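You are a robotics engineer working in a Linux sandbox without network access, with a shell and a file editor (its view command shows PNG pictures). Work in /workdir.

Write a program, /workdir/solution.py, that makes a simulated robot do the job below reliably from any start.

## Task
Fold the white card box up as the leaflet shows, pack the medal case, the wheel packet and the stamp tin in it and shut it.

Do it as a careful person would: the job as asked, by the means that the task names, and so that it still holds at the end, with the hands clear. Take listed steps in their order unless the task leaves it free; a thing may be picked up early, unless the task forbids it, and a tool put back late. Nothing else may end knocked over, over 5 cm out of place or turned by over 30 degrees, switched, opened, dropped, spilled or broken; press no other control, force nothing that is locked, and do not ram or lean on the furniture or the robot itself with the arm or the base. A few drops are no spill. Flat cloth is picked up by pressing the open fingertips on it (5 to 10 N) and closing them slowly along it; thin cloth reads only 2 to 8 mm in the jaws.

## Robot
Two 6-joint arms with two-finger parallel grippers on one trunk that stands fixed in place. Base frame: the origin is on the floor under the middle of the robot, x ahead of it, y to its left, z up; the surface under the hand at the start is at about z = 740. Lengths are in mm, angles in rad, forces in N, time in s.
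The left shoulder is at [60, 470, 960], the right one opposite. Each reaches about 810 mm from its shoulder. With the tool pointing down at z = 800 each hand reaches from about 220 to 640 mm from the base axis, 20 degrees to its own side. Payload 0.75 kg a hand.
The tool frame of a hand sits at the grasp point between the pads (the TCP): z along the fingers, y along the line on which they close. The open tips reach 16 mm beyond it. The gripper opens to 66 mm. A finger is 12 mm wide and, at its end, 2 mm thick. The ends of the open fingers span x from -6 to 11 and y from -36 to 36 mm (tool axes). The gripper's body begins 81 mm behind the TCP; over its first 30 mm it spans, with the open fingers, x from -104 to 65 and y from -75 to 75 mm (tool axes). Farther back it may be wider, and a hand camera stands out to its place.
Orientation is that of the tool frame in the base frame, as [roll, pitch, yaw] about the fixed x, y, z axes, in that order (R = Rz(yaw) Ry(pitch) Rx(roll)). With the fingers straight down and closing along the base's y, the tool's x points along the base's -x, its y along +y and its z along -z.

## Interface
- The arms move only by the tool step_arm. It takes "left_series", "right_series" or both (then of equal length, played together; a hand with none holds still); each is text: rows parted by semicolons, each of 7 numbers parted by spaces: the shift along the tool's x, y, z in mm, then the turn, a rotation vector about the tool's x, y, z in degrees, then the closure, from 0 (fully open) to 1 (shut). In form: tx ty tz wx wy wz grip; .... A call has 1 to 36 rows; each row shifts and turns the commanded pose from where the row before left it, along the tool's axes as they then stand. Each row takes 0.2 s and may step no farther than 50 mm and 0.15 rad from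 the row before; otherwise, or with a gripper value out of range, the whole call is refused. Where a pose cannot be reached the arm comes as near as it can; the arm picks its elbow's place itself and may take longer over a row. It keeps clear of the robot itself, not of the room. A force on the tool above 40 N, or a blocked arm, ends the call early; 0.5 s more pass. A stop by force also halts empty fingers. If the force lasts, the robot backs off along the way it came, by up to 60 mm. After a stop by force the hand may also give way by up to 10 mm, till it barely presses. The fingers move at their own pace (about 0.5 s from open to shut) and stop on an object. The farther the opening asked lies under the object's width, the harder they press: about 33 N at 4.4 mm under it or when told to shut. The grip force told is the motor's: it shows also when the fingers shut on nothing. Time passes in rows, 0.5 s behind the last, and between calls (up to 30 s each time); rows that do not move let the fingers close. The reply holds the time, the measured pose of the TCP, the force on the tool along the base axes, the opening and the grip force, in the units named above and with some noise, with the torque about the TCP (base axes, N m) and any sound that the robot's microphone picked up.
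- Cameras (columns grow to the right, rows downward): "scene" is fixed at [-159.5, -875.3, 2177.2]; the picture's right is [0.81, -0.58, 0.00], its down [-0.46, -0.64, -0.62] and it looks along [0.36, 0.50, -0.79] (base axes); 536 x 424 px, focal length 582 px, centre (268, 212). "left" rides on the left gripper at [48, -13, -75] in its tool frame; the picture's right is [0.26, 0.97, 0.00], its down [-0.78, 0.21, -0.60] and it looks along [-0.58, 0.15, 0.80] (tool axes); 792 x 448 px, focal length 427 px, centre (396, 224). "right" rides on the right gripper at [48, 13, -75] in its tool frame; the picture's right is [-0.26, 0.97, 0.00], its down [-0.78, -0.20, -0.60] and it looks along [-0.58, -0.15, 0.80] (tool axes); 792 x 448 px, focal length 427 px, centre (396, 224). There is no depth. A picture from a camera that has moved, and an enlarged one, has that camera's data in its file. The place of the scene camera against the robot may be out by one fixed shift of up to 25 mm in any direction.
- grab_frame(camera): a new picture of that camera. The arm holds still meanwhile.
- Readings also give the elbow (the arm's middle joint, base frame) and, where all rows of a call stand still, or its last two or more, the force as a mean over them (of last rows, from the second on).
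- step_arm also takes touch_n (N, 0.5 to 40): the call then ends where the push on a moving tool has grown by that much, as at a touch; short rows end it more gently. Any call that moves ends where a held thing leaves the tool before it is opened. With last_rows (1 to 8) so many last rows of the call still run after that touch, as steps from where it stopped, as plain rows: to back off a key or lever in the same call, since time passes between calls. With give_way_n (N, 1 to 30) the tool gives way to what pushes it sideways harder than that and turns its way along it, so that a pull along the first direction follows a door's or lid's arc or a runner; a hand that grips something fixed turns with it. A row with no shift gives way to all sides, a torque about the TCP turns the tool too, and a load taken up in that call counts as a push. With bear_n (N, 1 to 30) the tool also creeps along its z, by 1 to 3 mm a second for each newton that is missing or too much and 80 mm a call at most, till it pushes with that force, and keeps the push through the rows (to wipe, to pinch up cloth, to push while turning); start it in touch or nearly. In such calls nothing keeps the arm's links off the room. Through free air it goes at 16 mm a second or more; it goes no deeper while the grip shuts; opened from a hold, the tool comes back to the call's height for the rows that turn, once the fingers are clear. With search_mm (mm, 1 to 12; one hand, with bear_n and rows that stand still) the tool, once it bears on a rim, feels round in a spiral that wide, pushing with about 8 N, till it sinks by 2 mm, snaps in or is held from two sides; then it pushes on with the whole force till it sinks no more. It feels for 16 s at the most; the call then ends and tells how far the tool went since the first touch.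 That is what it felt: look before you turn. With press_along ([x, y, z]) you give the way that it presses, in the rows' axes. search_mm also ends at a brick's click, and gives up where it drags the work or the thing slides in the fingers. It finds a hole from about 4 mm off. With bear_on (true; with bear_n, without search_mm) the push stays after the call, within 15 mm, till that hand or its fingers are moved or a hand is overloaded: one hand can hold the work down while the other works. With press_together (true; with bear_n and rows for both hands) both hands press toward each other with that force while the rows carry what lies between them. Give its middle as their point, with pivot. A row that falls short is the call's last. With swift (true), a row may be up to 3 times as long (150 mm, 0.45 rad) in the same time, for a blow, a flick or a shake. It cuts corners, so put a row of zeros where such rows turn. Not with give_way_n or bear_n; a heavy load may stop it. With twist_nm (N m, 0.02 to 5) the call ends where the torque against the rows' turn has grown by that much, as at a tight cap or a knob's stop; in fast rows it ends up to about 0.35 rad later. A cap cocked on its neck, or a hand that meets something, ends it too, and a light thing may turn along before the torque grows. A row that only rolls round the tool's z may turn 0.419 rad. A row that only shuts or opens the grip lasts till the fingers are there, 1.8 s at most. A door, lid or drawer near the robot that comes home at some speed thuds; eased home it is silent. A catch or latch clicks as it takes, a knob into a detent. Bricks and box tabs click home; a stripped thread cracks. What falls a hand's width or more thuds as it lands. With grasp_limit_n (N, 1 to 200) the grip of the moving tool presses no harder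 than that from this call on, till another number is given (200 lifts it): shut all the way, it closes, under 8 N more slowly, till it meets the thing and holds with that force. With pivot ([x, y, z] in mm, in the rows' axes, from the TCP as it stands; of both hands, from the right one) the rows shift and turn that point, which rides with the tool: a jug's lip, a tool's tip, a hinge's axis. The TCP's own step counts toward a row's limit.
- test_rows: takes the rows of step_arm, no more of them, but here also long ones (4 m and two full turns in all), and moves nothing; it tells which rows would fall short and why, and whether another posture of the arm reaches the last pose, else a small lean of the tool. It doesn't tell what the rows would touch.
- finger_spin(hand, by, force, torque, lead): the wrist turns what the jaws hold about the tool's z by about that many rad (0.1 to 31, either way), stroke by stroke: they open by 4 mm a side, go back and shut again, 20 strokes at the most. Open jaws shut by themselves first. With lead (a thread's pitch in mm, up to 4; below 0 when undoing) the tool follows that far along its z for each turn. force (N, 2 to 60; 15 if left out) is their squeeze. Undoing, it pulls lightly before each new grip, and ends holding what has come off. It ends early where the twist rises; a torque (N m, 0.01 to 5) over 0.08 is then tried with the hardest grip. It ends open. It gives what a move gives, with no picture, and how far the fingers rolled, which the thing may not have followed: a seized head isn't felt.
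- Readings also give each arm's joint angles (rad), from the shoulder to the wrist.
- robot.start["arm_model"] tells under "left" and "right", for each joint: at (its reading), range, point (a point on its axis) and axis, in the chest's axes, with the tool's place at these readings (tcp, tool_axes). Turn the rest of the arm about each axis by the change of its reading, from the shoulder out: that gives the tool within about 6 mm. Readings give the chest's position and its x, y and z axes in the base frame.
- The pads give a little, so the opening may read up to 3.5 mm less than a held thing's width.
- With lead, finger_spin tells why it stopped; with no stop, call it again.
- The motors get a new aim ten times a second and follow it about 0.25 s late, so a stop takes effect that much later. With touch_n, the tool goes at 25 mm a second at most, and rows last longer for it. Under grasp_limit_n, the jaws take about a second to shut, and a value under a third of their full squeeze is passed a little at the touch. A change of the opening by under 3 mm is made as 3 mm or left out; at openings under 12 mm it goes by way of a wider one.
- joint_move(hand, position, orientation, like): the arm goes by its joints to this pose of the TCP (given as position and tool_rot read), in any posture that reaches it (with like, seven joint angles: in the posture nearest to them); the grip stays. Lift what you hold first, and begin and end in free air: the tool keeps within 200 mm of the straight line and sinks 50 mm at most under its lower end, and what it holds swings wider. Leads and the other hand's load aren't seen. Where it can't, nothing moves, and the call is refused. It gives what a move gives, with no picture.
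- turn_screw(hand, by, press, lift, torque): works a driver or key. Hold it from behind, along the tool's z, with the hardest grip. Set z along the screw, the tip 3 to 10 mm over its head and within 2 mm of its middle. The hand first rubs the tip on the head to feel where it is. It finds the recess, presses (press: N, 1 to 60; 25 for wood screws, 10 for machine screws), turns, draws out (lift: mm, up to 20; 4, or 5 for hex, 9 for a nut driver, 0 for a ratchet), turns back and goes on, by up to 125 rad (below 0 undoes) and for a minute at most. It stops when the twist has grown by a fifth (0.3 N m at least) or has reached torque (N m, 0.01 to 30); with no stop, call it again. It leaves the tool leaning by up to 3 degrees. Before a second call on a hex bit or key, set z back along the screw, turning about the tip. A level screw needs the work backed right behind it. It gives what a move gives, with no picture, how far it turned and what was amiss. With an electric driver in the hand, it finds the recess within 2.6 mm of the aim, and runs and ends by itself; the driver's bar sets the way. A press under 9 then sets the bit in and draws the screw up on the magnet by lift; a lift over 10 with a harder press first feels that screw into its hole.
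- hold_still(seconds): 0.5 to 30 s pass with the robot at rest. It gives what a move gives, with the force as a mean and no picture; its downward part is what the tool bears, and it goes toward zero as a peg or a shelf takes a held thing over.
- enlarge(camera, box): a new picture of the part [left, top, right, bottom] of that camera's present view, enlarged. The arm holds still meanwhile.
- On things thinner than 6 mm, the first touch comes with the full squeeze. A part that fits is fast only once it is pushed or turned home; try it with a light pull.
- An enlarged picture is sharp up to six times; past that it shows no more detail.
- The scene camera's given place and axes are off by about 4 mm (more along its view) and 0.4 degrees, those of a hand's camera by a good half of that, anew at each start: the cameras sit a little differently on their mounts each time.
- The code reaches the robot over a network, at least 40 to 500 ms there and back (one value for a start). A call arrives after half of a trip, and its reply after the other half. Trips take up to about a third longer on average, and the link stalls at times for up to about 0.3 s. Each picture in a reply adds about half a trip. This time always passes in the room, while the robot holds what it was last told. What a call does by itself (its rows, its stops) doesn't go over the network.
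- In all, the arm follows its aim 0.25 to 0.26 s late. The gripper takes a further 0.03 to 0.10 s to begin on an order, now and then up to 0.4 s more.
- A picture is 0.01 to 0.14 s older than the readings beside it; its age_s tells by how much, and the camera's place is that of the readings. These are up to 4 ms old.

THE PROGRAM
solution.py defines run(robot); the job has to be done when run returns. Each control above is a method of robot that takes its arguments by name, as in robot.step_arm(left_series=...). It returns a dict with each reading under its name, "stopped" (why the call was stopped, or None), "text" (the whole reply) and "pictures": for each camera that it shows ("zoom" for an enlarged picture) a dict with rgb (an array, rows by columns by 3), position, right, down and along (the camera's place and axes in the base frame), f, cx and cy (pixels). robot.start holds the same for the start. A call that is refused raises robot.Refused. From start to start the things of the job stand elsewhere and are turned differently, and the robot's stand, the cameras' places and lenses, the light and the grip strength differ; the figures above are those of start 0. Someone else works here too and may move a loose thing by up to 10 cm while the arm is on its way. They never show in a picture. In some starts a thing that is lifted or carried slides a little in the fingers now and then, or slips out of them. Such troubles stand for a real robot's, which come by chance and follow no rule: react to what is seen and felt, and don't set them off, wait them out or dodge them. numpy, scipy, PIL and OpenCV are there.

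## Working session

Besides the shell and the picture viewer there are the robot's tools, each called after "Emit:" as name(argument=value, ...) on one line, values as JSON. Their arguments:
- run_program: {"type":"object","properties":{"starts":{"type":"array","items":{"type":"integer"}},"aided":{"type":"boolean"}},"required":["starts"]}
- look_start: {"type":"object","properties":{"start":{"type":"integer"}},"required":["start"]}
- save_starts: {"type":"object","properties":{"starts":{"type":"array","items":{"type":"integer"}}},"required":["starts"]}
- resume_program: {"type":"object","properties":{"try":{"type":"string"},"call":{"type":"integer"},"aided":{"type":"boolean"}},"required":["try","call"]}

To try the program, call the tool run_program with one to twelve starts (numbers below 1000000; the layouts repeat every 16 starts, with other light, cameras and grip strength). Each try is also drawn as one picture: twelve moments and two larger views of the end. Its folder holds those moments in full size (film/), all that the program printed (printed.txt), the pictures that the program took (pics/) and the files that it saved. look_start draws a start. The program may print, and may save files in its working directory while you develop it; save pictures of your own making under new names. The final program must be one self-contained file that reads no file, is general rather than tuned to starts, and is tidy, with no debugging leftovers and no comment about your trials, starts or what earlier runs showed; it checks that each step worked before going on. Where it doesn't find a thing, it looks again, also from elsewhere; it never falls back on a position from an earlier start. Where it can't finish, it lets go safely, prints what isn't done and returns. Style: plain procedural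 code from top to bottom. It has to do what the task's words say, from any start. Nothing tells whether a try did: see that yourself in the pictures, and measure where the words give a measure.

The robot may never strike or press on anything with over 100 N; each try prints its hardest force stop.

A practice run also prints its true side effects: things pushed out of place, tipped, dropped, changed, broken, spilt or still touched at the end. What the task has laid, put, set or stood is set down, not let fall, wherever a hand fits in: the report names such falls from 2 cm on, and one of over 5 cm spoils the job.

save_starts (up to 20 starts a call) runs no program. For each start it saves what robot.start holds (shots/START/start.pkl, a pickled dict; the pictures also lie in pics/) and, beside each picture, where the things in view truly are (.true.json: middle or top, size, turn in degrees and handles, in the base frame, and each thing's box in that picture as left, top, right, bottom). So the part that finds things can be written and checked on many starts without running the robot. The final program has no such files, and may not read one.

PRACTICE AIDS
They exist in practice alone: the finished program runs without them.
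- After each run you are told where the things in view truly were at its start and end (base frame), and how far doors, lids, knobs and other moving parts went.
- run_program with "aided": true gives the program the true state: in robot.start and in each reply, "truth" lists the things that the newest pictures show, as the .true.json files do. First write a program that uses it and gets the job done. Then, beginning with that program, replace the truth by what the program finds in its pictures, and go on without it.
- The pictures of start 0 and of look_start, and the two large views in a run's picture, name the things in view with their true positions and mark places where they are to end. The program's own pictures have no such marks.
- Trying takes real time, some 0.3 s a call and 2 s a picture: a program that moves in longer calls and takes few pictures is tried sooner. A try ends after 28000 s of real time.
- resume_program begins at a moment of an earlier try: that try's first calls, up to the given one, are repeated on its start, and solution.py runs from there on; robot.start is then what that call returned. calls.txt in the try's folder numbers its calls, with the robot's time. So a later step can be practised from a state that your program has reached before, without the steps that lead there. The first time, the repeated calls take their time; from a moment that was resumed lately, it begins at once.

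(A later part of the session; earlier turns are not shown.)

```bash
cd /workdir/tool; cat mk.py | cut -c1-220; head -c 700 x_99.py; echo; grep -m3 "^#" ../runs/090_start109/brief.txt | cut -c1-160; grep -n "STATE" dbg.py | cut -c1-240
```

```text
#!/usr/bin/env python3
"""mk.py [final] [from=RUN:N] [key=value ...] [x=EXTRA.py]  -> solution.py (and tool/lib.py)"""
import sys,glob,base64,zlib,pickle,py_compile
src=''.join(open(f).read() for f in sorted(glob.glob('/workdir/src/*.py')))
open('/workdir/tool/lib.py','w').write(src)
if 'lib' in sys.argv: sys.exit()
if 'final' not in sys.argv:
    opts=dict(a.split('=',1) for a in sys.argv[1:])
    src+=open('/workdir/tool/dbg.py').read()
    if 'from' in opts:
        r,st,n=opts.pop('from').split(':'); d='/workdir/runs/%03d_start%s'%(int(r),st); b=open(d+'/state_%s.pkl'%n,'rb').read()
        src+='STATE=%r\n'%base64.b64encode(zlib.compress(b)).decode(); t=pickle.loads(b)['clock']
        c=[l.split() for l in open(d+'/calls.txt')]; c=[l for l in c if len(l)>3 and l[3] in('step_arm','hold_still','joint_move')]
        print('resume',d.split('/')[-1],min(c,key=lambda l:abs(float(l[1])-t))[:4],t)
    if 'x' in opts: src+=open(opts.pop('x')).read()
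    for k,v in opts.items(): src+='DBG[%r]=%s\n'%(k,v)
open('/workdir/solution.py','w').write(src); py_compile.compile('/workdir/solution.py',doraise=True)
_begin2=begin
def begin(robot):
    _begin2(robot)
    anchor()
    for h in HANDS: robot.grab_frame(camera=h)
    robot.grab_frame(camera='scene')
    b,f=true_state(); print('true',b,np.degrees(b[2]),{AB[k]:round(v) for k,v in f.items()})
    state['box']=to_mine(b); state['folds'].update(f)
    for n in GOODS: state['goods'][n]=slot(n)
    look()
    print('shut cost',plan_shutting())
_play2=play
def play(paths,**o):
    try: _play2(paths,**o)
    finally:
        if DBG.get('film') and max(tips(pose_aimed(h))[2] for h in HANDS)<860:
            r=state['robot'].r
            im=[r.grab_frame(camera=h)['pictures'][h]['rgb'] for h in HANDS]
            cv2.imwrite('f_%04d.jpg'%state['reply
#3 draw the blank near t=220   > x=407 y=-48 yaw=-0
#4 raise the side walls t=250  [c5]  > T=16 l=16
#5 raise the side walls t=344  [c7]  > T=16 l=14 fe-=-4 be-=6 TRUE b:-2 be-:1
128:    if 'STATE' not in globals(): return _begin(robot)
129:    state.update(pickle.loads(zlib.decompress(base64.b64decode(STATE)))); state.setdefault('locked',state['n']>13); state['robot']=robot; state['reply']=robot.start; DBG['skip']=DBG.get('jump',state['n'])
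133:    if 'STATE' not in globals(): _survey()
```

```bash
cd /workdir/tool; cat > x_draw.py <<'E'
def fold_box():
    anchor()
    name='wheel packet'; hand='left'
    for goal in (226,):
        seek_good(name); place=state['goods'].pop(name); print('at',place)
        T=min((axes(lean(30,-X),level(t)) for t in (90,270)),key=lambda T:judge(hand,[((place[:3]+vec(0,0,40),T,20.,NO_PUSH),[])])[0])
        def pose(part,height,push=0.):
            tip=place[:3]+vec(part*(goal-place[0]),0,20+height)-lowest_corner(T)
            return tip-TIP*T[:,2],T,20.,push*(-.4*part*X-UP)
        travel(hand,pose(0,60)); move(hand,pose(0,12)); trim(hand); move(hand,pose(0,0),pose(0,0,5),pose(1,0,5),pose(.7,60),step=5)
        state['goods'][name]=vec(goal,*place[1:]); seek_good(name); print('pushed to',state['goods'][name], 'plan',plan_good(name,vec(430,420,TABLE,0))[0])
        draw_out(name); print('drawn to',state['goods'][name])
        move_good(name,vec(430,420,TABLE,0)); print('moved to',state['goods'][name])
    raise Failure('test')
E
./mk.py from=90:109:1 x=x_draw.py
```

```text
resume 090_start109 ['65', '137.6', 's', 'hold_still'] 137.6
```

Emit:
resume_program(try="090_start109", call=65, aided=true)

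```text
start 109: the program ran to its end; ended at 214 s after 42 calls; force stops 0; side effects: none; picture: runs/103_start109/film.png
truly, at the start (base frame, mm): white card box middle [376.0, -172.0, 741.0], turned 5.0 degrees; medal case middle [518.0, -361.0, 750.0], turned 62.0 degrees; white card box inside top [376.0, -170.0, 743.0], turned 5.0 degrees; wheel packet middle [274.0, 363.0, 750.0], turned -178.0 degrees; stamp tin middle [433.0, -456.0, 749.0], turned 171.0 degrees; white card box left front ear middle [276.0, -288.0, 741.0], turned to -0.0 degrees (shut 90.0, open 0.0); white card box wall top middle [388.0, -304.0, 741.0], turned to -0.0 degrees (shut 90.0, open 0.0); white card box inner wall middle [390.0, -331.0, 741.0], turned to 0.0 degrees (shut 90.0, open 0.0); white card box front wall middle [385.0, -277.0, 741.0], turned to -0.0 degrees (shut 90.0, open 0.0); white card box left lid wing middle [257.0, 28.0, 741.0], turned to 0.0 degrees (shut 90.0, open 0.0); white card box lid middle [358.0, 34.0, 741.0], turned to 0.0 degrees (shut 90.0, open 0.0); white card box left side middle [266.0, -181.0, 741.0], turned to 0.0 degrees (shut 90.0, open 0.0); white card box left back ear middle [257.0, -77.0, 741.0], turned to 0.0 degrees (shut 90.0, open 0.0); white card box lid flap middle [349.0, 129.0, 741.0], turned to 0.0 degrees (shut 90.0, open 0.0); white card box back wall middle [367.0, -66.0, 741.0], turned to -0.0 degrees (shut 90.0, open 0.0); white card box right front ear middle [496.0, -269.0, 741.0], turned to -0.0 degrees (shut 90.0, open 0.0)
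truly, at the end (base frame, mm): white card box middle [376.0, -172.0, 741.0], turned 5.0 degrees; medal case middle [518.0, -361.0, 750.0], turned 62.0 degrees; white card box inside top [376.0, -170.0, 743.0], turned 5.0 degrees; wheel packet middle [432.0, 418.0, 750.0], turned 179.0 degrees; stamp tin middle [433.0, -456.0, 749.0], turned 171.0 degrees; white card box inner wall middle [390.0, -331.0, 741.0], turned to 0.0 degrees (shut 90.0, open 0.0); white card box wall top middle [388.0, -304.0, 741.0], turned to -0.0 degrees (shut 90.0, open 0.0); white card box left front ear middle [276.0, -288.0, 741.0], turned to -0.0 degrees (shut 90.0, open 0.0); white card box front wall middle [385.0, -277.0, 741.0], turned to -0.0 degrees (shut 90.0, open 0.0); white card box right front ear middle [496.0, -269.0, 741.0], turned to -0.0 degrees (shut 90.0, open 0.0); white card box left side middle [266.0, -181.0, 741.0], turned to 0.0 degrees (shut 90.0, open 0.0); white card box lid flap middle [349.0, 129.0, 741.0], turned to 0.0 degrees (shut 90.0, open 0.0); white card box right side middle [486.0, -162.0, 741.0], turned to 0.0 degrees (shut 90.0, open 0.0)
truly, parts that move: white card box left front ear turns from 90 (shut) to 0 (open) degrees: -0 at the start, -0 to -0 on the way, -0 at the end; white card box wall top turns from 90 (shut) to 0 (open) degrees: -0 at the start, -0 to -0 on the way, -0 at the end; white card box inner wall turns from 90 (shut) to 0 (open) degrees: 0 at the start, 0 to 0 on the way, 0 at the end; white card box front wall turns from 90 (shut) to 0 (open) degrees: -0 at the start, -0 to -0 on the way, -0 at the end; white card box left lid wing turns from 90 (shut) to 0 (open) degrees: 0 at the start, 0 to 0 on the way, 0 at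 the end; white card box lid turns from 90 (shut) to 0 (open) degrees: 0 at the start, 0 to 0 on the way, 0 at the end; white card box left side turns from 90 (shut) to 0 (open) degrees: 0 at the start, 0 to 0 on the way, 0 at the end; white card box left back ear turns from 90 (shut) to 0 (open) degrees: 0 at the start, 0 to 0 on the way, 0 at the end
```

```bash
cd /workdir; cp solution_101.py solution.py; cat runs/103_start109/brief.txt | cut -c1-220 | head -20
```

```text
at [270.6 366.8 740.    0.1]
pushed to [229.9 364.9 740.    0.1] plan 2.099762840044693
  (wheel packet off [3. 1. 0.])drawn to [283.3 363.5 740.    0.1]
moved to [427.1 422.7 740.    0. ]
Stopped: test. Not done: folding the box, packing the goods, shutting the box.
end t=214 real 218
```

```bash
cd /workdir/runs; grep -oE "Trying to (pack|put) the [a-z ]+: [^;]{0,70}" 0[89]*/printed.txt 10*/printed.txt 0[89]*/brief.txt 2>/dev/null | sed -E 's/Trying to //; s/\/[a-z]+.txt//; s/stopped in//; s/the held thing//' | sort -u | cut -c1-120; grep -E "^#2[0-9]" 090_start109/brief.txt | cut -c1-70
```

```text
082_start20:put the medal case aside: the fingers do not hold the medal case.
082_start20:put the medal case aside: the left hand cannot reach [517.  38. 784.].
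082_start20:put the medal case aside: the medal case is out of reach.
087_start36:put the medal case aside: there is no room for the medal case.
088_start48:pack the stamp tin:  row 26 (right hand):  left the tool
088_start48:put the stamp tin aside:  row 5 (right hand):  left the tool
089_start102:put the medal case aside:  row 8 (right hand):  left the tool
089_start103:put the stamp tin aside:  row 24 (right hand):  left the tool
089_start107:pack the medal case:  row 11 (right hand):  left the tool
101_start204:pack the wheel packet:  row 13 (left hand):  left the tool
#20 raise the back wall t=1640   > w-=93 x=382 y=22 yaw=-12
#22 pack the medal case t=1751   (medal case off [  0.  -2. -10.])  > 
#23 pack the wheel packet t=1820   >  TRUE l:15
#24 pack the stamp tin t=1871   (stamp tin off [-4.  0. -4.])  >  TRUE
#25 shut the lid t=1927   > b=88 l=94 w+=58 w-=62 fl=69 x=376 y=16 TRU
```

```bash
cd /workdir/tool; cat > x_drop.py <<'E'
_begin2=begin
def begin(robot):
    _begin2(robot); anchor(); state['table']=state['table']
_carry2=carry_good; _move2=move
def carry_good(hand,name,grip,start,end):
    global move
    off=DBG['drops'].pop(name[0],None)
    if off is None: return _carry2(hand,name,grip,start,end)
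    def cut(h,*poses,**k):
        if len(poses)<5: return _move2(h,*poses,**k)
        R,o=box_frame(state['box']); d=lambda p:np.max(np.abs((tips(p)-o)@R)[:2]-(86,80))-off
        n=next((i for i,p in enumerate(poses) if d(p)<0),len(poses)-1); a,b=poses[n-1],poses[n]; s=np.clip(d(a)/(d(a)-d(b)),0,1)
        last=(a[0]+s*(b[0]-a[0]),b[1],0.,NO_PUSH)
        _move2(h,*poses[:n],last,**k); _move2(h,backed(last,0,66),loose=True); wait(1); raise Trouble('DROPPED')
    move=cut
    try: _carry2(hand,name,grip,start,end)
    finally: move=_move2
_look2=look
def look(*a,**k):
    _look2(*a,**k)
    cv2.imwrite('f_%04d.jpg'%state['reply']['clock'],state['views'][-1]['rgb'][20:400,200:600,::-1].astype('u1'))
E
./mk.py from=90:109:22 x=x_drop.py "drops={'m':-12,'w':60,'s':-14}"
```

```text
resume 090_start109 ['489', '1750.7', 's', 'hold_still'] 1750.7
```

Emit:
resume_program(try="090_start109", call=489, aided=true)

```text
start 109: the program ran to its end; ended at 2236 s after 198 calls; force stops 1, the hardest at 40 N; side effects: none; picture: runs/104_start109/film.png
truly, at the start (base frame, mm): white card box middle [376.0, -172.0, 741.0], turned 5.0 degrees; medal case middle [518.0, -361.0, 750.0], turned 62.0 degrees; white card box inside top [376.0, -170.0, 743.0], turned 5.0 degrees; wheel packet middle [274.0, 363.0, 750.0], turned -178.0 degrees; stamp tin middle [433.0, -456.0, 749.0], turned 171.0 degrees; white card box left front ear middle [276.0, -288.0, 741.0], turned to -0.0 degrees (shut 90.0, open 0.0); white card box wall top middle [388.0, -304.0, 741.0], turned to -0.0 degrees (shut 90.0, open 0.0); white card box inner wall middle [390.0, -331.0, 741.0], turned to 0.0 degrees (shut 90.0, open 0.0); white card box front wall middle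 [385.0, -277.0, 741.0], turned to -0.0 degrees (shut 90.0, open 0.0); white card box left lid wing middle [257.0, 28.0, 741.0], turned to 0.0 degrees (shut 90.0, open 0.0); white card box lid middle [358.0, 34.0, 741.0], turned to 0.0 degrees (shut 90.0, open 0.0); white card box left side middle [266.0, -181.0, 741.0], turned to 0.0 degrees (shut 90.0, open 0.0); white card box left back ear middle [257.0, -77.0, 741.0], turned to 0.0 degrees (shut 90.0, open 0.0); white card box lid flap middle [349.0, 129.0, 741.0], turned to 0.0 degrees (shut 90.0, open 0.0); white card box back wall middle [367.0, -66.0, 741.0], turned to -0.0 degrees (shut 90.0, open 0.0); white card box right front ear middle [496.0, -269.0, 741.0], turned to -0.0 degrees (shut 90.0, open 0.0)
truly, at the end (base frame, mm): white card box middle [351.0, -222.0, 741.0], turned -32.0 degrees; medal case middle [357.0, -268.0, 770.0], turned -41.0 degrees; white card box inside top [352.0, -221.0, 743.0], turned -32.0 degrees; wheel packet middle [274.0, 363.0, 750.0], turned -178.0 degrees; stamp tin middle [433.0, -456.0, 749.0], turned 171.0 degrees; white card box wall top middle [310.0, -289.0, 790.0], turned to 80.4 degrees (shut 90.0, open 0.0); white card box right front ear middle [359.0, -320.0, 766.0], turned to 89.6 degrees (shut 90.0, open 0.0); white card box front wall middle [308.0, -292.0, 766.0], turned to 89.5 degrees (shut 90.0, open 0.0); white card box inner wall middle [312.0, -286.0, 767.0], turned to 98.6 degrees (shut 90.0, open 0.0); white card box right side middle [425.0, -268.0, 766.0], turned to 88.7 degrees (shut 90.0, open 0.0); white card box left side middle [277.0, -177.0, 766.0], turned to 88.7 degrees (shut 90.0, open 0.0); white card box right back ear middle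 [442.0, -189.0, 766.0], turned to 94.9 degrees (shut 90.0, open 0.0); white card box left back ear middle [339.0, -126.0, 766.0], turned to 94.9 degrees (shut 90.0, open 0.0); white card box back wall middle [406.0, -133.0, 746.0], turned to 11.4 degrees (shut 90.0, open 0.0)
truly, parts that move: white card box left front ear turns from 90 (shut) to 0 (open) degrees: -0 at the start, -1.1 to 157.9 on the way, 89.6 at the end; white card box wall top turns from 90 (shut) to 0 (open) degrees: -0 at the start, -2.4 to 113.4 on the way, 80.4 at the end; white card box inner wall turns from 90 (shut) to 0 (open) degrees: 0 at the start, -1.9 to 117.8 on the way, 98.6 at the end; white card box front wall turns from 90 (shut) to 0 (open) degrees: -0 at the start, -5.2 to 91.7 on the way, 89.5 at the end; white card box left lid wing turns from 90 (shut) to 0 (open) degrees: 0 at the start, 0 to 155.6 on the way, 92.8 at the end; white card box lid turns from 90 (shut) to 0 (open) degrees: 0 at the start, 0 to 67.8 on the way, 13.8 at the end; white card box left side turns from 90 (shut) to 0 (open) degrees: 0 at the start, 0 to 92 on the way, 88.7 at the end; white card box left back ear turns from 90 (shut) to 0 (open) degrees: 0 at the start, -4.9 to 159.4 on the way, 94.9 at the end
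```

```bash
cd /workdir; cat runs/104_start109/brief.txt | cut -c1-260 | head -20; cat > tool/fm.sh <<'E'
#!/bin/bash
python3 - "$@" <<'P'
import sys,glob
from PIL import Image,ImageDraw
fs=sorted(glob.glob('/workdir/runs/%s_*/f_*.jpg'%sys.argv[1]))[:10]; n=min(5,len(fs))
W=Image.new('RGB',(n*300,(len(fs)+4)//5*285))
for k,f in enumerate(fs):
    im=Image.open(f).resize((300,285)); ImageDraw.Draw(im).text((5,5),f[-8:-4],fill='red'); W.paste(im,(k%5*300,k//5*285))
W.save('/workdir/pics/s.png')
P
E
chmod +x tool/fm.sh; tool/fm.sh 104
```

```text
#22 pack the medal case t=1752   (medal case off [-5.  1. -0.])Trying to pack the medal case: DROPPED.
  > l=13 x=382 y=24 yaw=-12
  (medal case off [37. 23.  1.])  (medal case off [19. 11. 42.])  (medal case off [ 29. -34. -12.])  (medal case off [-13.   7.   8.])  (medal case off [ 26. -81. -30.])Trying to pack the medal case: row 1 steps farther than a row can; nothing moved.
  > b=33
  (medal case off [ 14.  10. -36.])  (medal case off [ 37. -43.  13.])  (medal case off [ 12. -20.  39.])  (medal case off [ 17.  13. -31.])  (medal case off [ 14. -41. -30.])  (medal case off [ 53. -26.   5.])Trying to pack the medal case: row 1 steps farther
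  > 
  (medal case off [ 19.  12. -37.])  (medal case off [ 17. -42. -42.])  (medal case off [ 47. -39.  35.])Trying to pack the medal case: row 1 steps farther than a row can; nothing moved.
  > y=30
  (medal case off [ 18.  12. -39.])  (medal case off [ 18. -34.  14.])  (medal case off [ 14.  14. -17.])  (medal case off [ 13.  16. -18.])   !stop t=2150 stopped in row 26 (left hand): the force on the tool passed its limit at 40 N (the readings are from aft
Trying to pack the medal case: stopped in row 26 (left hand): the force on the tool passed its limit at 40 N (the readings are from after the stop); the commanded pose is now the measured one.
  > l=23 fl=4 be-=-6 x=462 y=-88 yaw=-78 TRUE fl:64 be-:95 l:14 b:11 box [108. 131. -47.]
  > b=42 w+=20 w-=20 fl=-7 be+=-1 x=406 y=-129 yaw=-47 TRUE fl:64 w-:93 l:14 w+:89 be-:95 b:11 box [ 52.  90. -16.]
  > l=0 w-=100 x=402 y=-149 TRUE fl:64 w-:93 l:14 w+:89 be-:95 b:11 be+:95 box [ 47.  70. -17.]
Stopped: could not pack the medal case. Not done: packing the goods, shutting the box.
end t=2236 real 3250
```

View /workdir/pics/s.png

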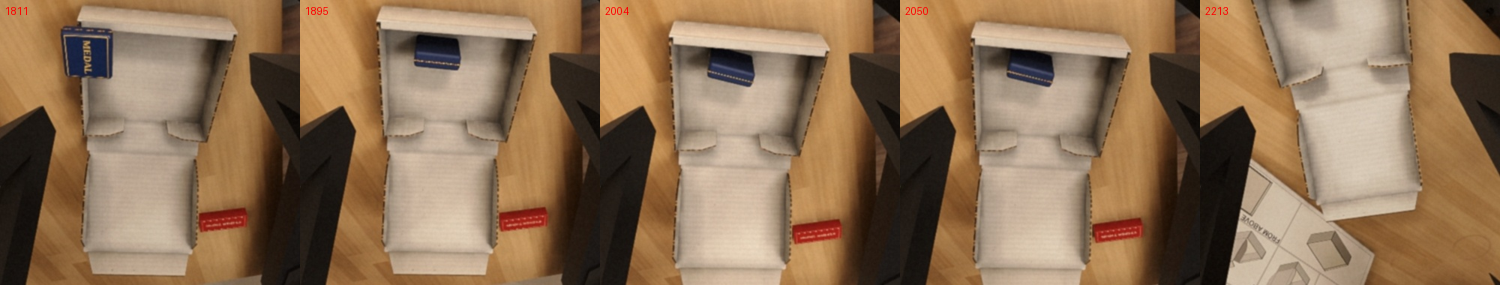

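```bash
cd /workdir; python3 - <<'E'
def sub(p,old,new):
    s=open(p).read(); assert s.count(old)==1,(p,old,s.count(old)); open(p,'w').write(s.replace(old,new))
def between(p,a,b,new):
    s=open(p).read(); i=s.index(a); j=s.index(b,i); open(p,'w').write(s[:i]+new+s[j:])

sub('src/a_base.py','import re\n','import re\nfrom itertools import product\n')
sub('src/f_motion.py',"for q in best[1]]}, loose=True)","for q in [start, *best[1]]]}, loose=True)")

between('src/d_room.py','def good_corners(','def fill(','''def block_corners(name, Q, middle):
    return middle + np.array(list(product((-0.5, 0.5), repeat=3))) * GOODS[name] @ Q.T


def good_frame(name, place):
    """The axes and the middle of a good that lies flat; its place is the middle of its underside and its yaw."""
    return rot_z(place[3]), place[:3] + GOODS[name][2] / 2 * UP


def good_corners(name, place):
    return block_corners(name, *good_frame(name, place))


''')
between('src/d_room.py','def find_good(','def table_map(','''def silhouette(view, camera, corners):
    return fill(np.zeros(view['clear'].shape, 'u1'), cv2.convexHull(project(camera, corners).astype('f4'))[:, 0]).view(bool)


def dark_parts(view):
    bright = view['rgb'].max(2)
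    return bright < 0.3 * np.percentile(bright, 85)


def spot_good(view, name, floor=TABLE):
    """About where a good is if it lies at the height floor, and what each pixel says for it (1) or against it (-1)."""
    camera, size, grid = view_camera(view), GOODS[name], table_grid(4.0)
    grid[..., 2] = floor + size[2] / 2
    found = cv2.morphologyEx(coloured(view, *COLOURS[name]), cv2.MORPH_OPEN, np.ones((2, 2)))
    found &= state['sight'].get(view['name'], 1) > 0
    plan = cv2.morphologyEx(sample(found, project(camera, grid)), cv2.MORPH_CLOSE, np.ones((5, 5)))
    count, labels, stats, _ = cv2.connectedComponentsWithStats(plan)
    misfit = np.abs(np.log(stats[1:, 4] * 16 / (1.4 * size[0] * size[1])))
    if count < 2 or misfit.min() > 1.5:
        return None, None
    middle = grid[labels == 1 + misfit.argmin()].mean(0)
    around = project(camera, middle + (size[0] / 2 + 25) * np.array([level(a) for a in range(0, 360, 30)]))
    pixels = cv2.findNonZero(found * fill(np.zeros_like(found), around))
    blob = fill(np.zeros_like(found), cv2.convexHull(pixels)[:, 0])
    return middle, np.where(blob, 1, -view['clear'] * ~dark_parts(view)).astype('f4')


def find_good(view, name, floor=TABLE):
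    """The place of a good that lies flat at the height floor, and how well (0 to 1) the picture bears that out."""
    camera, (middle, votes) = view_camera(view), spot_good(view, name, floor)
    if middle is None:
        return None, 0.0

    def score(place):
        return votes[silhouette(view, camera, good_corners(name, place))].sum()

    place = max((vec(*middle[:2], floor, yaw) for yaw in np.radians(np.arange(0, 180, 10))), key=score)
    for sizes in ((8, 4), (8, 4, 2), (4, 2, 1, 0.5)):
        along, across, _ = rot_z(place[3]).T
        ways = [[*along, 0], [*across, 0]] + [[*(0.01 * GOODS[name][0] * end * across), 0.02] for end in (-1, 0, 1)]
        place = climb(score, place, np.array(ways), sizes)
    outline, blob = silhouette(view, camera, good_corners(name, place)), votes > 0
    shaded = dark_parts(view) & (state['sight'].get(view['name'], view['clear']) > 0)
    return place, (outline & (blob | shaded)).sum() / (outline | blob).sum()


def behind_card(view, point):
    """The pixels of the panels that could hide a thing at point."""
    camera, (R, origin), mask = view_camera(view), box_frame(state['box']), np.zeros(view['clear'].shape, 'u1')
    for name, (Q, t) in panel_frames(state['folds']).items():
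        if np.prod(((np.array([camera[0], point]) - origin) @ R - t) @ Q[:, 2]) < 0:
            fill(mask, project(camera, (PANELS[name][3] @ Q[:, :2].T + t) @ R.T + origin))
    return mask > 0


def find_fallen(views, name):
    """The axes and the middle of a good that may lie in any way; None unless two of the views show it."""
    spotted = [(view, view_camera(view), *spot_good(view, name)) for view in views]
    spotted = [each for each in spotted if each[2] is not None]
    if len(spotted) < 2:
        return None
    middle = least_squares(lambda p: np.ravel([np.cross(p - spot, unit(camera[0] - spot)) for _, camera, spot, _ in spotted]),
                           spotted[0][2], loss='soft_l1', f_scale=5).x
    clues = [(view, camera, np.maximum(votes, behind_card(view, middle) - 1.0)) for view, camera, _, votes in spotted]

    def frame(x):
        return rot_z(x[3]) @ rot_y(x[4]) @ rot_x(x[5]), x[:3]

    def score(x):
        corners = block_corners(name, *frame(x))
        return sum(votes[silhouette(view, camera, corners)].sum() for view, camera, votes in clues) \\
            - 100 * max(0, TABLE - corners[:, 2].min())

    guesses = [vec(*middle, *np.radians(turns)) for turns in product(range(0, 180, 20), *[range(-60, 91, 30)] * 2)]
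    ways = np.diag([1, 1, 1, 0.03, 0.03, 0.03])
    return frame(max((climb(score, x, ways, (6, 3, 1.5, 0.7)) for x in sorted(guesses, key=score)[-12:]), key=score))


''')

between('src/h_skills.py','def draw_out(','def pick(','''def draw_good(name, goal):
    """Draw a good to the point goal with the finger tips on its top."""
    place = state['goods'].pop(name)
    way = np.append(goal[:2] - place[:2], 0)
    options = [(0.1 * tilt, axes(lean(tilt, level(heading)), level(heading + turn)))
               for tilt, heading, turn in product(range(0, 51, 10), range(0, 360, 45), (90, 270))]

    def pose(T, part, height, push=0.0):
        tip = place[:3] + part * way + (GOODS[name][2] + height) * UP - lowest_corner(T)
        return tip - TIP * T[:, 2], T, 20.0, push * (0.4 * part * way / max(10, np.linalg.norm(way)) - UP)

    def steps(T):
        return [(pose(T, part, height), [card_shape({})]) for part, height in ((0, 0), (1, 0), (1, 60))]

    _, hand, T, _ = cheapest(plan_pair(each, options, steps, ()) for each in HANDS)
    state['goods'][name] = place
    if T is None:
        raise Trouble('the %s is out of reach' % name)
    park(other_hand(hand))
    travel(hand, pose(T, 1, 60))
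    move(hand, pose(T, 0, 12))
    trim(hand)
    move(hand, pose(T, 0, 0), pose(T, 0, 0, 5), pose(T, 1, 0, 5), pose(T, 1, 60), step=5)
    state['goods'][name] = vec(*goal[:2], *place[2:])
    seek_good(name)


def draw_out(name):
    """Draw a good away from the robot's trunk, if it lies too near that to be grasped."""
    if state['goods'][name][0] < 245:
        draw_good(name, vec(280, state['goods'][name][1]))


def grasp(hand, name, width):
    move(hand, backed(pose_aimed(hand), 0, 0.0), grasp_limit_n=12)
    wait(1)
    if abs(jaws(hand) + 1 - width) > 4:
        raise Trouble('the fingers do not hold the %s' % name)


''')
sub('src/h_skills.py','''            move(hand, grasp_pose(place, grip, 0), grasp_limit_n=12)
            wait(1)
            if abs(jaws(hand) + 1 - GOODS[name][1]) > 4:
                raise Trouble('the fingers do not hold the %s' % name)
''','''            grasp(hand, name, GOODS[name][1])
''')
sub('src/h_skills.py','''def carry_good(hand, name, grip, start, end):
    """Carry the grasped good from start to above end, no higher than what lies between asks for."""
    (p0, R0, *_), (p1, R1, *_) = grasp_pose(start, grip, 0), grasp_pose(end, grip, 0)
''','''def carry_good(hand, name, Q, middle, end):
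    """Carry the grasped good, which has these axes and this middle, to above the pose end, no higher than need be."""
    (p0, R0, *_), (p1, R1, *_) = pose_aimed(hand), end
''')
sub('src/h_skills.py','''    lattice = np.array([[x, y, 0.25] for x in np.linspace(-0.5, 0.5, 7) for y in np.linspace(-0.5, 0.5, 4)])
    held = (start[:3] + lattice * size @ rot_z(start[3]).T - p0) @ R0
''','''    lattice = np.array([[x, y, 0] for x in np.linspace(-0.5, 0.5, 7) for y in np.linspace(-0.5, 0.5, 4)])
    held = (middle - 5 * UP + lattice * size @ Q.T - p0) @ R0
''')
sub('src/h_skills.py','''        carry_good(hand, name, grip, start, end)
        trim(hand)
        pose = grasp_pose(end, grip, 0)
''','''        pose = grasp_pose(end, grip, 0)
        carry_good(hand, name, *good_frame(name, start), pose)
        trim(hand)
''')
sub('src/h_skills.py','''    seek_good(name, [take_view(hand)])


# ---------------------------------------------------------------- moving the box
''','''    seek_good(name, [take_view(hand)])


def free_spots(name, goal):
    """Spots on the table for a good, the best first, that are off the box's way to the place goal."""
    spots, others = state['table'], [each[:3] for other, each in state['goods'].items() if other != name]
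    spots = spots[np.abs(cdist(spots, [shoulder(hand) for hand in HANDS]).min(1) - 440) < 130]
    room = np.min([way_gaps(spots, goal).clip(0, 80), cdist(spots, others).min(1) - 35]
                  + [gaps(spots, Q[None], t[None], *span)[:, 0] - 20 for Q, t, *span in state['leaflet']], axis=0)
    order = np.argsort(0.04 * np.linalg.norm(spots - state['goods'][name][:3], axis=1) - room)
    return spots[order[room[order] > 50]]


def plan_righting(hand, name, Q, middle, spots):
    """Plan to grasp a good across any two faces and to put it at one of the spots, flat or so that it tips over flat."""
    size, normal, shapes, options = GOODS[name], Q[:, 2] * np.copysign(1, Q[2, 2]), [card_shape({})], []
    for k, roll, tilt in product(np.flatnonzero(size < 60), (1, -1), range(-45, 46, 15)):
        if abs(Q[2, k]) > 0.8:
            continue
        T = axes(Q[2, k] * Q[:, k] - UP, roll * Q[:, k]) @ rot_y(np.radians(tilt))
        reach = (11 - 0.35 / np.max(np.abs(T[:, 2] @ Q) / size) - TIP) * T[:, 2] - 3 * T[:, 0]
        righted = rot((np.arccos(min(1, normal[2])) - 0.85 * (k == 2)) * unit(np.cross(normal + 1e-6 * X, UP)))
        for turn, spot in product(range(0, 360, 45), spots[spots[:, 1] * SIDE[hand] > 0][:40:8]):
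            E = rot_z(np.radians(turn)) @ righted
            end = spot + (np.abs(E @ Q)[2] @ size / 2 + 1) * UP + E @ reach
            options.append((8 * abs(Q[2, k]) + 0.05 * abs(tilt) + 2 * (k == 2),
                            (size[k], (middle + reach, T, min(66, size[k] + 14), NO_PUSH), (end, E @ T, size[k] + 6, NO_PUSH))))
    return plan_pair(hand, options, lambda each: [(raised(each[k], height), shapes)
                                                  for k, height in ((1, 0), (1, 70), (2, 70), (2, 0))], ())


def recover_good(name):
    """Look for a good that has left the fingers, and lay it on the table if it lies askew or on top of something."""
    views = views_round(state['goods'][name][:3])
    Q, middle = find_fallen(views, name) or (np.eye(3), np.zeros(3))
    if block_corners(name, Q, middle)[:, 2].max() < TABLE + GOODS[name][2] + 12:
        return seek_good(name, views)
    spots = free_spots(name, state['box'])
    del state['goods'][name]
    try:
        _, hand, option, _ = cheapest(plan_righting(each, name, Q, middle, spots) for each in HANDS)
        if option is None:
            raise Trouble('the %s is out of reach' % name)
        width, start, end = option
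        park(other_hand(hand))
        travel(hand, raised(backed(start, 40), 70))
        move(hand, backed(start, 40))
        trim(hand)
        move(hand, start, step=4)
        grasp(hand, name, width)
        carry_good(hand, name, Q, middle, end)
        move(hand, backed(end, 0, 0.0), step=4)
        release(hand, end[2])
        move(hand, raised(pose_aimed(hand), 30), grasp_limit_n=200)
        middle = tips(end)
    finally:
        state['goods'][name] = vec(*middle[:2], TABLE, 0)
    seek_good(name)


# ---------------------------------------------------------------- moving the box
''')
between('src/h_skills.py','    def put_aside(name, attempt):','    for name in GOODS:\n        insist(\'put the','''    def put_aside(name, attempt):
        if attempt:
            recover_good(name)
        draw_out(name)
        for spot in free_spots(name, goal):
            if plan_good(name, np.append(spot, 0))[0] < EASY:
                return move_good(name, np.append(spot, 0))

''')
sub('src/h_skills.py',"goal).min() > 12, 2, False, None)","goal).min() > 12, 3, False, None)")
sub('src/g_look.py','''def view_of(hand, target, distance):
    """A picture of target by a hand's camera, from the side of that hand's shoulder."""
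    way = target - shoulder(hand)
    aim_camera(hand, target, distance, np.arctan2(way[1], way[0]))
    wait(0.5)
    return take_view(hand)
''','''def view_of(hand, target, distance, askew=0.0):
    """A picture of target by a hand's camera, from the side of that hand's shoulder."""
    way = target - shoulder(hand)
    aim_camera(hand, target, distance, np.arctan2(way[1], way[0]) + askew)
    wait(0.5)
    return take_view(hand)


def views_round(target):
    """Pictures of target from three sides by each hand that is near enough."""
    views = []
    for hand in HANDS:
        if target[1] * SIDE[hand] > -200:
            park(other_hand(hand))
            views += [view_of(hand, target + 20 * UP, 300, askew) for askew in (-0.9, 0, 0.9)]
    return views
''')
sub('src/i_job.py','''        if attempt:
            seek_good(name)
        move_good(name, slot(name))
''','''        if attempt:
            recover_good(name)
        if in_box(name) and plan_good(name, slot(name))[0] > EASY:
            draw_good(name, slot(name))
            look()
        move_good(name, slot(name))
''')
s=open('tool/x_drop.py').read().replace('hand,name,grip,start,end','hand,name,Q,middle,end')
s+='''
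_ff=find_fallen
def find_fallen(views,name):
    r=_ff(views,name); t=state['reply']['clock']
    pickle.dump({'views':[slim(v) for v in views],'name':name,**{k:state[k] for k in('errors','box','folds','sight','goods','table','leaflet','way')}},open('fallen_%04d.pkl'%t,'wb'))
    if r: print(' fallen',r[1].round(),'slopes',np.degrees(np.arcsin(r[0][2])).round(),end=' ')
    return r
'''
open('tool/x_drop.py','w').write(s)
E
cd tool; grep -n "def slim" dbg.py; grep -n "good_corners" ../src/*.py | cut -c1-150; ./mk.py from=90:109:22 x=x_drop.py "drops={'m':-12,'w':60,'s':-14}"; ./ds.sh t48 t27
```

```text
52:def slim(v): return {**{k:x for k,x in v.items() if k in('name','lens','place','axes','joints')},'png':cv2.imencode('.png',v['raw'])[1]}
../src/d_room.py:29:def good_corners(name, place):
../src/d_room.py:86:        return votes[silhouette(view, camera, good_corners(name, place))].sum()
../src/d_room.py:93:    outline, blob = silhouette(view, camera, good_corners(name, place)), votes > 0
../src/h_skills.py:414:    corners = (good_corners(name, state['goods'][name]) - origin) @ R
../src/h_skills.py:434:               lambda: in_box(name) or way_gaps(good_corners(name, state['goods'][name]), goal).min() > 12, 3, False, None)
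resume 090_start109 ['489', '1750.7', 's', 'hold_still'] 1750.7
t48 c12 *6 | t27 c14 *5 | 
```

Emit:
resume_program(try="090_start109", call=489, aided=true)

```text
start 109: the program ran to its end; ended at 2466 s after 293 calls; force stops 0; side effects: none; picture: runs/105_start109/film.png
truly, at the start (base frame, mm): white card box middle [376.0, -172.0, 741.0], turned 5.0 degrees; medal case middle [518.0, -361.0, 750.0], turned 62.0 degrees; white card box inside top [376.0, -170.0, 743.0], turned 5.0 degrees; wheel packet middle [274.0, 363.0, 750.0], turned -178.0 degrees; stamp tin middle [433.0, -456.0, 749.0], turned 171.0 degrees; white card box left front ear middle [276.0, -288.0, 741.0], turned to -0.0 degrees (shut 90.0, open 0.0); white card box wall top middle [388.0, -304.0, 741.0], turned to -0.0 degrees (shut 90.0, open 0.0); white card box inner wall middle [390.0, -331.0, 741.0], turned to 0.0 degrees (shut 90.0, open 0.0); white card box front wall middle [385.0, -277.0, 741.0], turned to -0.0 degrees (shut 90.0, open 0.0); white card box left lid wing middle [257.0, 28.0, 741.0], turned to 0.0 degrees (shut 90.0, open 0.0); white card box lid middle [358.0, 34.0, 741.0], turned to 0.0 degrees (shut 90.0, open 0.0); white card box left side middle [266.0, -181.0, 741.0], turned to 0.0 degrees (shut 90.0, open 0.0); white card box left back ear middle [257.0, -77.0, 741.0], turned to 0.0 degrees (shut 90.0, open 0.0); white card box lid flap middle [349.0, 129.0, 741.0], turned to 0.0 degrees (shut 90.0, open 0.0); white card box back wall middle [367.0, -66.0, 741.0], turned to -0.0 degrees (shut 90.0, open 0.0); white card box right front ear middle [496.0, -269.0, 741.0], turned to -0.0 degrees (shut 90.0, open 0.0)
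truly, at the end (base frame, mm): white card box middle [445.0, 304.0, 741.0], turned -25.0 degrees; medal case middle [478.0, 238.0, 753.0], turned 65.0 degrees; white card box inside top [446.0, 305.0, 743.0], turned -25.0 degrees; wheel packet middle [433.0, 445.0, 761.0], turned 177.0 degrees; stamp tin middle [433.0, -456.0, 749.0], turned 171.0 degrees; white card box left back ear middle [427.0, 405.0, 765.0], turned to 76.5 degrees (shut 90.0, open 0.0); white card box left side middle [367.0, 340.0, 766.0], turned to 90.9 degrees (shut 90.0, open 0.0); white card box left lid wing middle [460.0, 525.0, 769.0], turned to 92.5 degrees (shut 90.0, open 0.0); white card box back wall middle [491.0, 399.0, 741.0], turned to 0.0 degrees (shut 90.0, open 0.0); white card box wall top middle [412.0, 233.0, 790.0], turned to 80.5 degrees (shut 90.0, open 0.0); white card box lid middle [533.0, 489.0, 751.0], turned to 6.8 degrees (shut 90.0, open 0.0); white card box right back ear middle [532.0, 347.0, 766.0], turned to 94.6 degrees (shut 90.0, open 0.0); white card box front wall middle [410.0, 230.0, 766.0], turned to 89.5 degrees (shut 90.0, open 0.0); white card box lid flap middle [570.0, 567.0, 776.0], turned to 51.5 degrees (shut 90.0, open 0.0); white card box right side middle [524.0, 266.0, 766.0], turned to 88.7 degrees (shut 90.0, open 0.0); white card box right lid wing middle [608.0, 455.0, 769.0], turned to 88.1 degrees (shut 90.0, open 0.0)
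truly, parts that move: white card box left front ear turns from 90 (shut) to 0 (open) degrees: -0 at the start, -0 to 89.6 on the way, 89.6 at the end; white card box wall top turns from 90 (shut) to 0 (open) degrees: -0 at the start, -0 to 80.5 on the way, 80.5 at the end; white card box inner wall turns from 90 (shut) to 0 (open) degrees: 0 at the start, 0 to 98.6 on the way, 98.5 at the end; white card box front wall turns from 90 (shut) to 0 (open) degrees: -0 at the start, -0 to 89.5 on the way, 89.5 at the end; white card box left lid wing turns from 90 (shut) to 0 (open) degrees: 0 at the start, 0 to 93.2 on the way, 92.5 at the end; white card box lid turns from 90 (shut) to 0 (open) degrees: 0 at the start, 0 to 14.8 on the way, 6.8 at the end; white card box left side turns from 90 (shut) to 0 (open) degrees: 0 at the start, 0 to 91.7 on the way, 90.9 at the end; white card box left back ear turns from 90 (shut) to 0 (open) degrees: 0 at the start, 0 to 97.2 on the way, 76.5 at the end
```

```bash
cd /workdir; cat runs/105_start109/brief.txt | sed -E 's/ +/ /g; s/\([a-z ]+ off /(/g' | cut -c1-250 | head -24; tool/fm.sh 105
```

```text
#22 pack the medal case t=1752 ([-4. 1. 0.])Trying to pack the medal case: DROPPED.
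 > x=382 y=24 yaw=-12 TRUE l:15
 fallen [442. -38. 797.] slopes [ 3. 5. 84.] ([ 2. 2. -12.]) > be+=90 TRUE be+:95
#23 pack the wheel packet t=1931 Trying to pack the wheel packet: DROPPED.
 > b=7 w+=86 fl=47 be+=95 TRUE fl:51
 fallen [318. 129. 766.] slopes [ 0. 80. 10.] Trying to pack the wheel packet: the fingers do not hold the wheel packet.
 > b=1 l=20 TRUE fl:51 l:8 b:10 box [ 3. -0. 1.]
 fallen [317. 130. 765.] slopes [ 1. 83. 7.] Trying to pack the wheel packet: the fingers do not hold the wheel packet.
 > x=378 TRUE fl:51 l:8 b:9
 fallen [317. 132. 766.] slopes [ -0. -86. 4.] ([ 7. 7. 13.]) ([18. -6. 0.])Trying to pack the wheel packet: the fingers do not hold the wheel packet.
 > w-=15 x=711 y=-91 yaw=-2 TRUE be-:77 w-:93 l:6 box [ 299. -435. 15.]
 > b=83 l=0 w+=10 w-=0 fl=-7 be-=1 x=714 y=-129 yaw=2 TRUE b:0 be-:77 w+:88 l:6 box [ 302. -473. 18.]
 > l=5 fl=0 y=-141 TRUE be-:77 b:0 box [ 301. -485. 17.]
 fallen [372. 456. 764.] slopes [-1. 87. -2.] ([10. 2. -0.])Trying to pack the wheel packet: the wheel packet is out of reach.
 > TRUE be-:76 b:0 box [ 273. -448. 25.]
Stopped: could not pack the wheel packet. Not done: packing the goods, shutting the box.
end t=2466 real 1136
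```

View /workdir/pics/s.png

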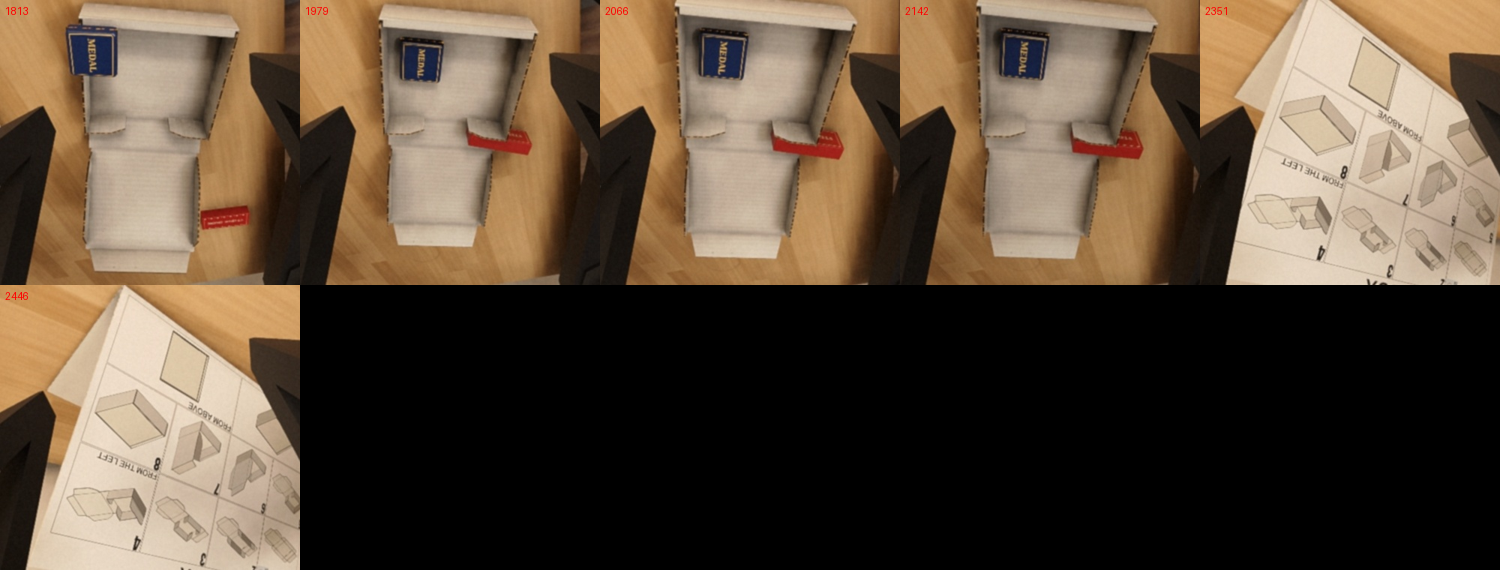

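```bash
cd /workdir/tool; grep -E "grasp|pick" ../runs/105_start109/log.txt | grep -i "wait" | cut -c1-150 | head -8; grep -hE "pick" ../runs/090*/log.txt ../runs/088*/log.txt| grep -i wait | head -1 | cut -c1-200; cat > t_sc.py <<'E'
from ev import *
import multiprocessing as mp
def sc(f):
    d,vs=load(f); fit_box(vs); clues=[read_clues(v) for v in vs]; fo=summed(state['folds']); b=state['box']
    s=vec(b[0],b[1],np.degrees(b[2]),*map(fo.get,FOLDS),0,0); E=[(c[0],c[1],[0*x for x in c[2]]) for c in clues]
    s=climb(lambda s:shape_match(s,clues),s,np.eye(19)[-2:],(1,.5))
    return f[14:-4].replace('start','').replace('look_',''),round(shape_match(s,clues)/len(vs)),round(shape_match(s,E)/len(vs))
if __name__=='__main__':
    P=mp.Pool(2); g=lambda p:sorted(glob.glob('/workdir/runs/'+p+'/look_*'))
    print(P.map(sc,g('104*')[-3:]+g('105*')[-4:]))
    R=P.map(sc,(g('088*')+g('090*'))[::6]); print(len(R),sorted(R,key=lambda r:r[1])[:4],sorted(R,key=lambda r:r[2])[:4],np.median([r[1:] for r in R],0))
E
time ./py t_sc.py
```

```text
[('104_109/2169', 1135, -85), ('104_109/2194', 1679, -65), ('104_109/2213', 1515, -159), ('105_109/2294', 884, -6), ('105_109/2320', 2744, 10), ('105_109/2351', 1954, 41), ('105_109/2446', 1896, 32)]
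85 [('090_108/2328', 1746, 630), ('088_72/2092', 1779, 673), ('090_115/2142', 1839, 706), ('088_48/2045', 2007, 685)] [('088_50/1858', 2682, 480), ('088_59/0520', 3661, 516), ('088_72/1664', 2942, 536), ('090_109/0362', 3733, 552)] [3751.  732.]
real	5m24.019s
user	9m41.171s
sys	0m0.793s
```

```bash
cd /workdir; ls; wc -l src/*; ls runs | tail -20; cat tool/mk.py
```

```text
__pycache__
dev
pics
runs
shots
solution.py
solution_089.py
solution_101.py
src
src_082
src_088
src_089
src_101
start0
tool
tools_truth.py
   105 src/a_base.py
    98 src/b_model.py
   182 src/c_vision.py
   184 src/d_room.py
   172 src/d_shape.py
   147 src/e_plan.py
   228 src/f_motion.py
   167 src/g_look.py
   529 src/h_skills.py
   489 src/i_job.py
  2301 total
097_start99
098_start99
099_start99
100_start99
101_start204
101_start205
101_start206
101_start207
101_start208
101_start209
101_start210
101_start211
101_start212
101_start213
101_start214
101_start215
102_start208
103_start109
104_start109
105_start109
#!/usr/bin/env python3
"""mk.py [final] [from=RUN:N] [key=value ...] [x=EXTRA.py]  -> solution.py (and tool/lib.py)"""
import sys,glob,base64,zlib,pickle,py_compile
src=''.join(open(f).read() for f in sorted(glob.glob('/workdir/src/*.py')))
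open('/workdir/tool/lib.py','w').write(src)
if 'lib' in sys.argv: sys.exit()
if 'final' not in sys.argv:
    opts=dict(a.split('=',1) for a in sys.argv[1:])
    src+=open('/workdir/tool/dbg.py').read()
    if 'from' in opts:
        r,st,n=opts.pop('from').split(':'); d='/workdir/runs/%03d_start%s'%(int(r),st); b=open(d+'/state_%s.pkl'%n,'rb').read()
        src+='STATE=%r\n'%base64.b64encode(zlib.compress(b)).decode(); t=pickle.loads(b)['clock']
        c=[l.split() for l in open(d+'/calls.txt')]; c=[l for l in c if len(l)>3 and l[3] in('step_arm','hold_still','joint_move')]
        print('resume',d.split('/')[-1],min(c,key=lambda l:abs(float(l[1])-t))[:4],t)
    if 'x' in opts: src+=open(opts.pop('x')).read()
    for k,v in opts.items(): src+='DBG[%r]=%s\n'%(k,v)
open('/workdir/solution.py','w').write(src); py_compile.compile('/workdir/solution.py',doraise=True)
```

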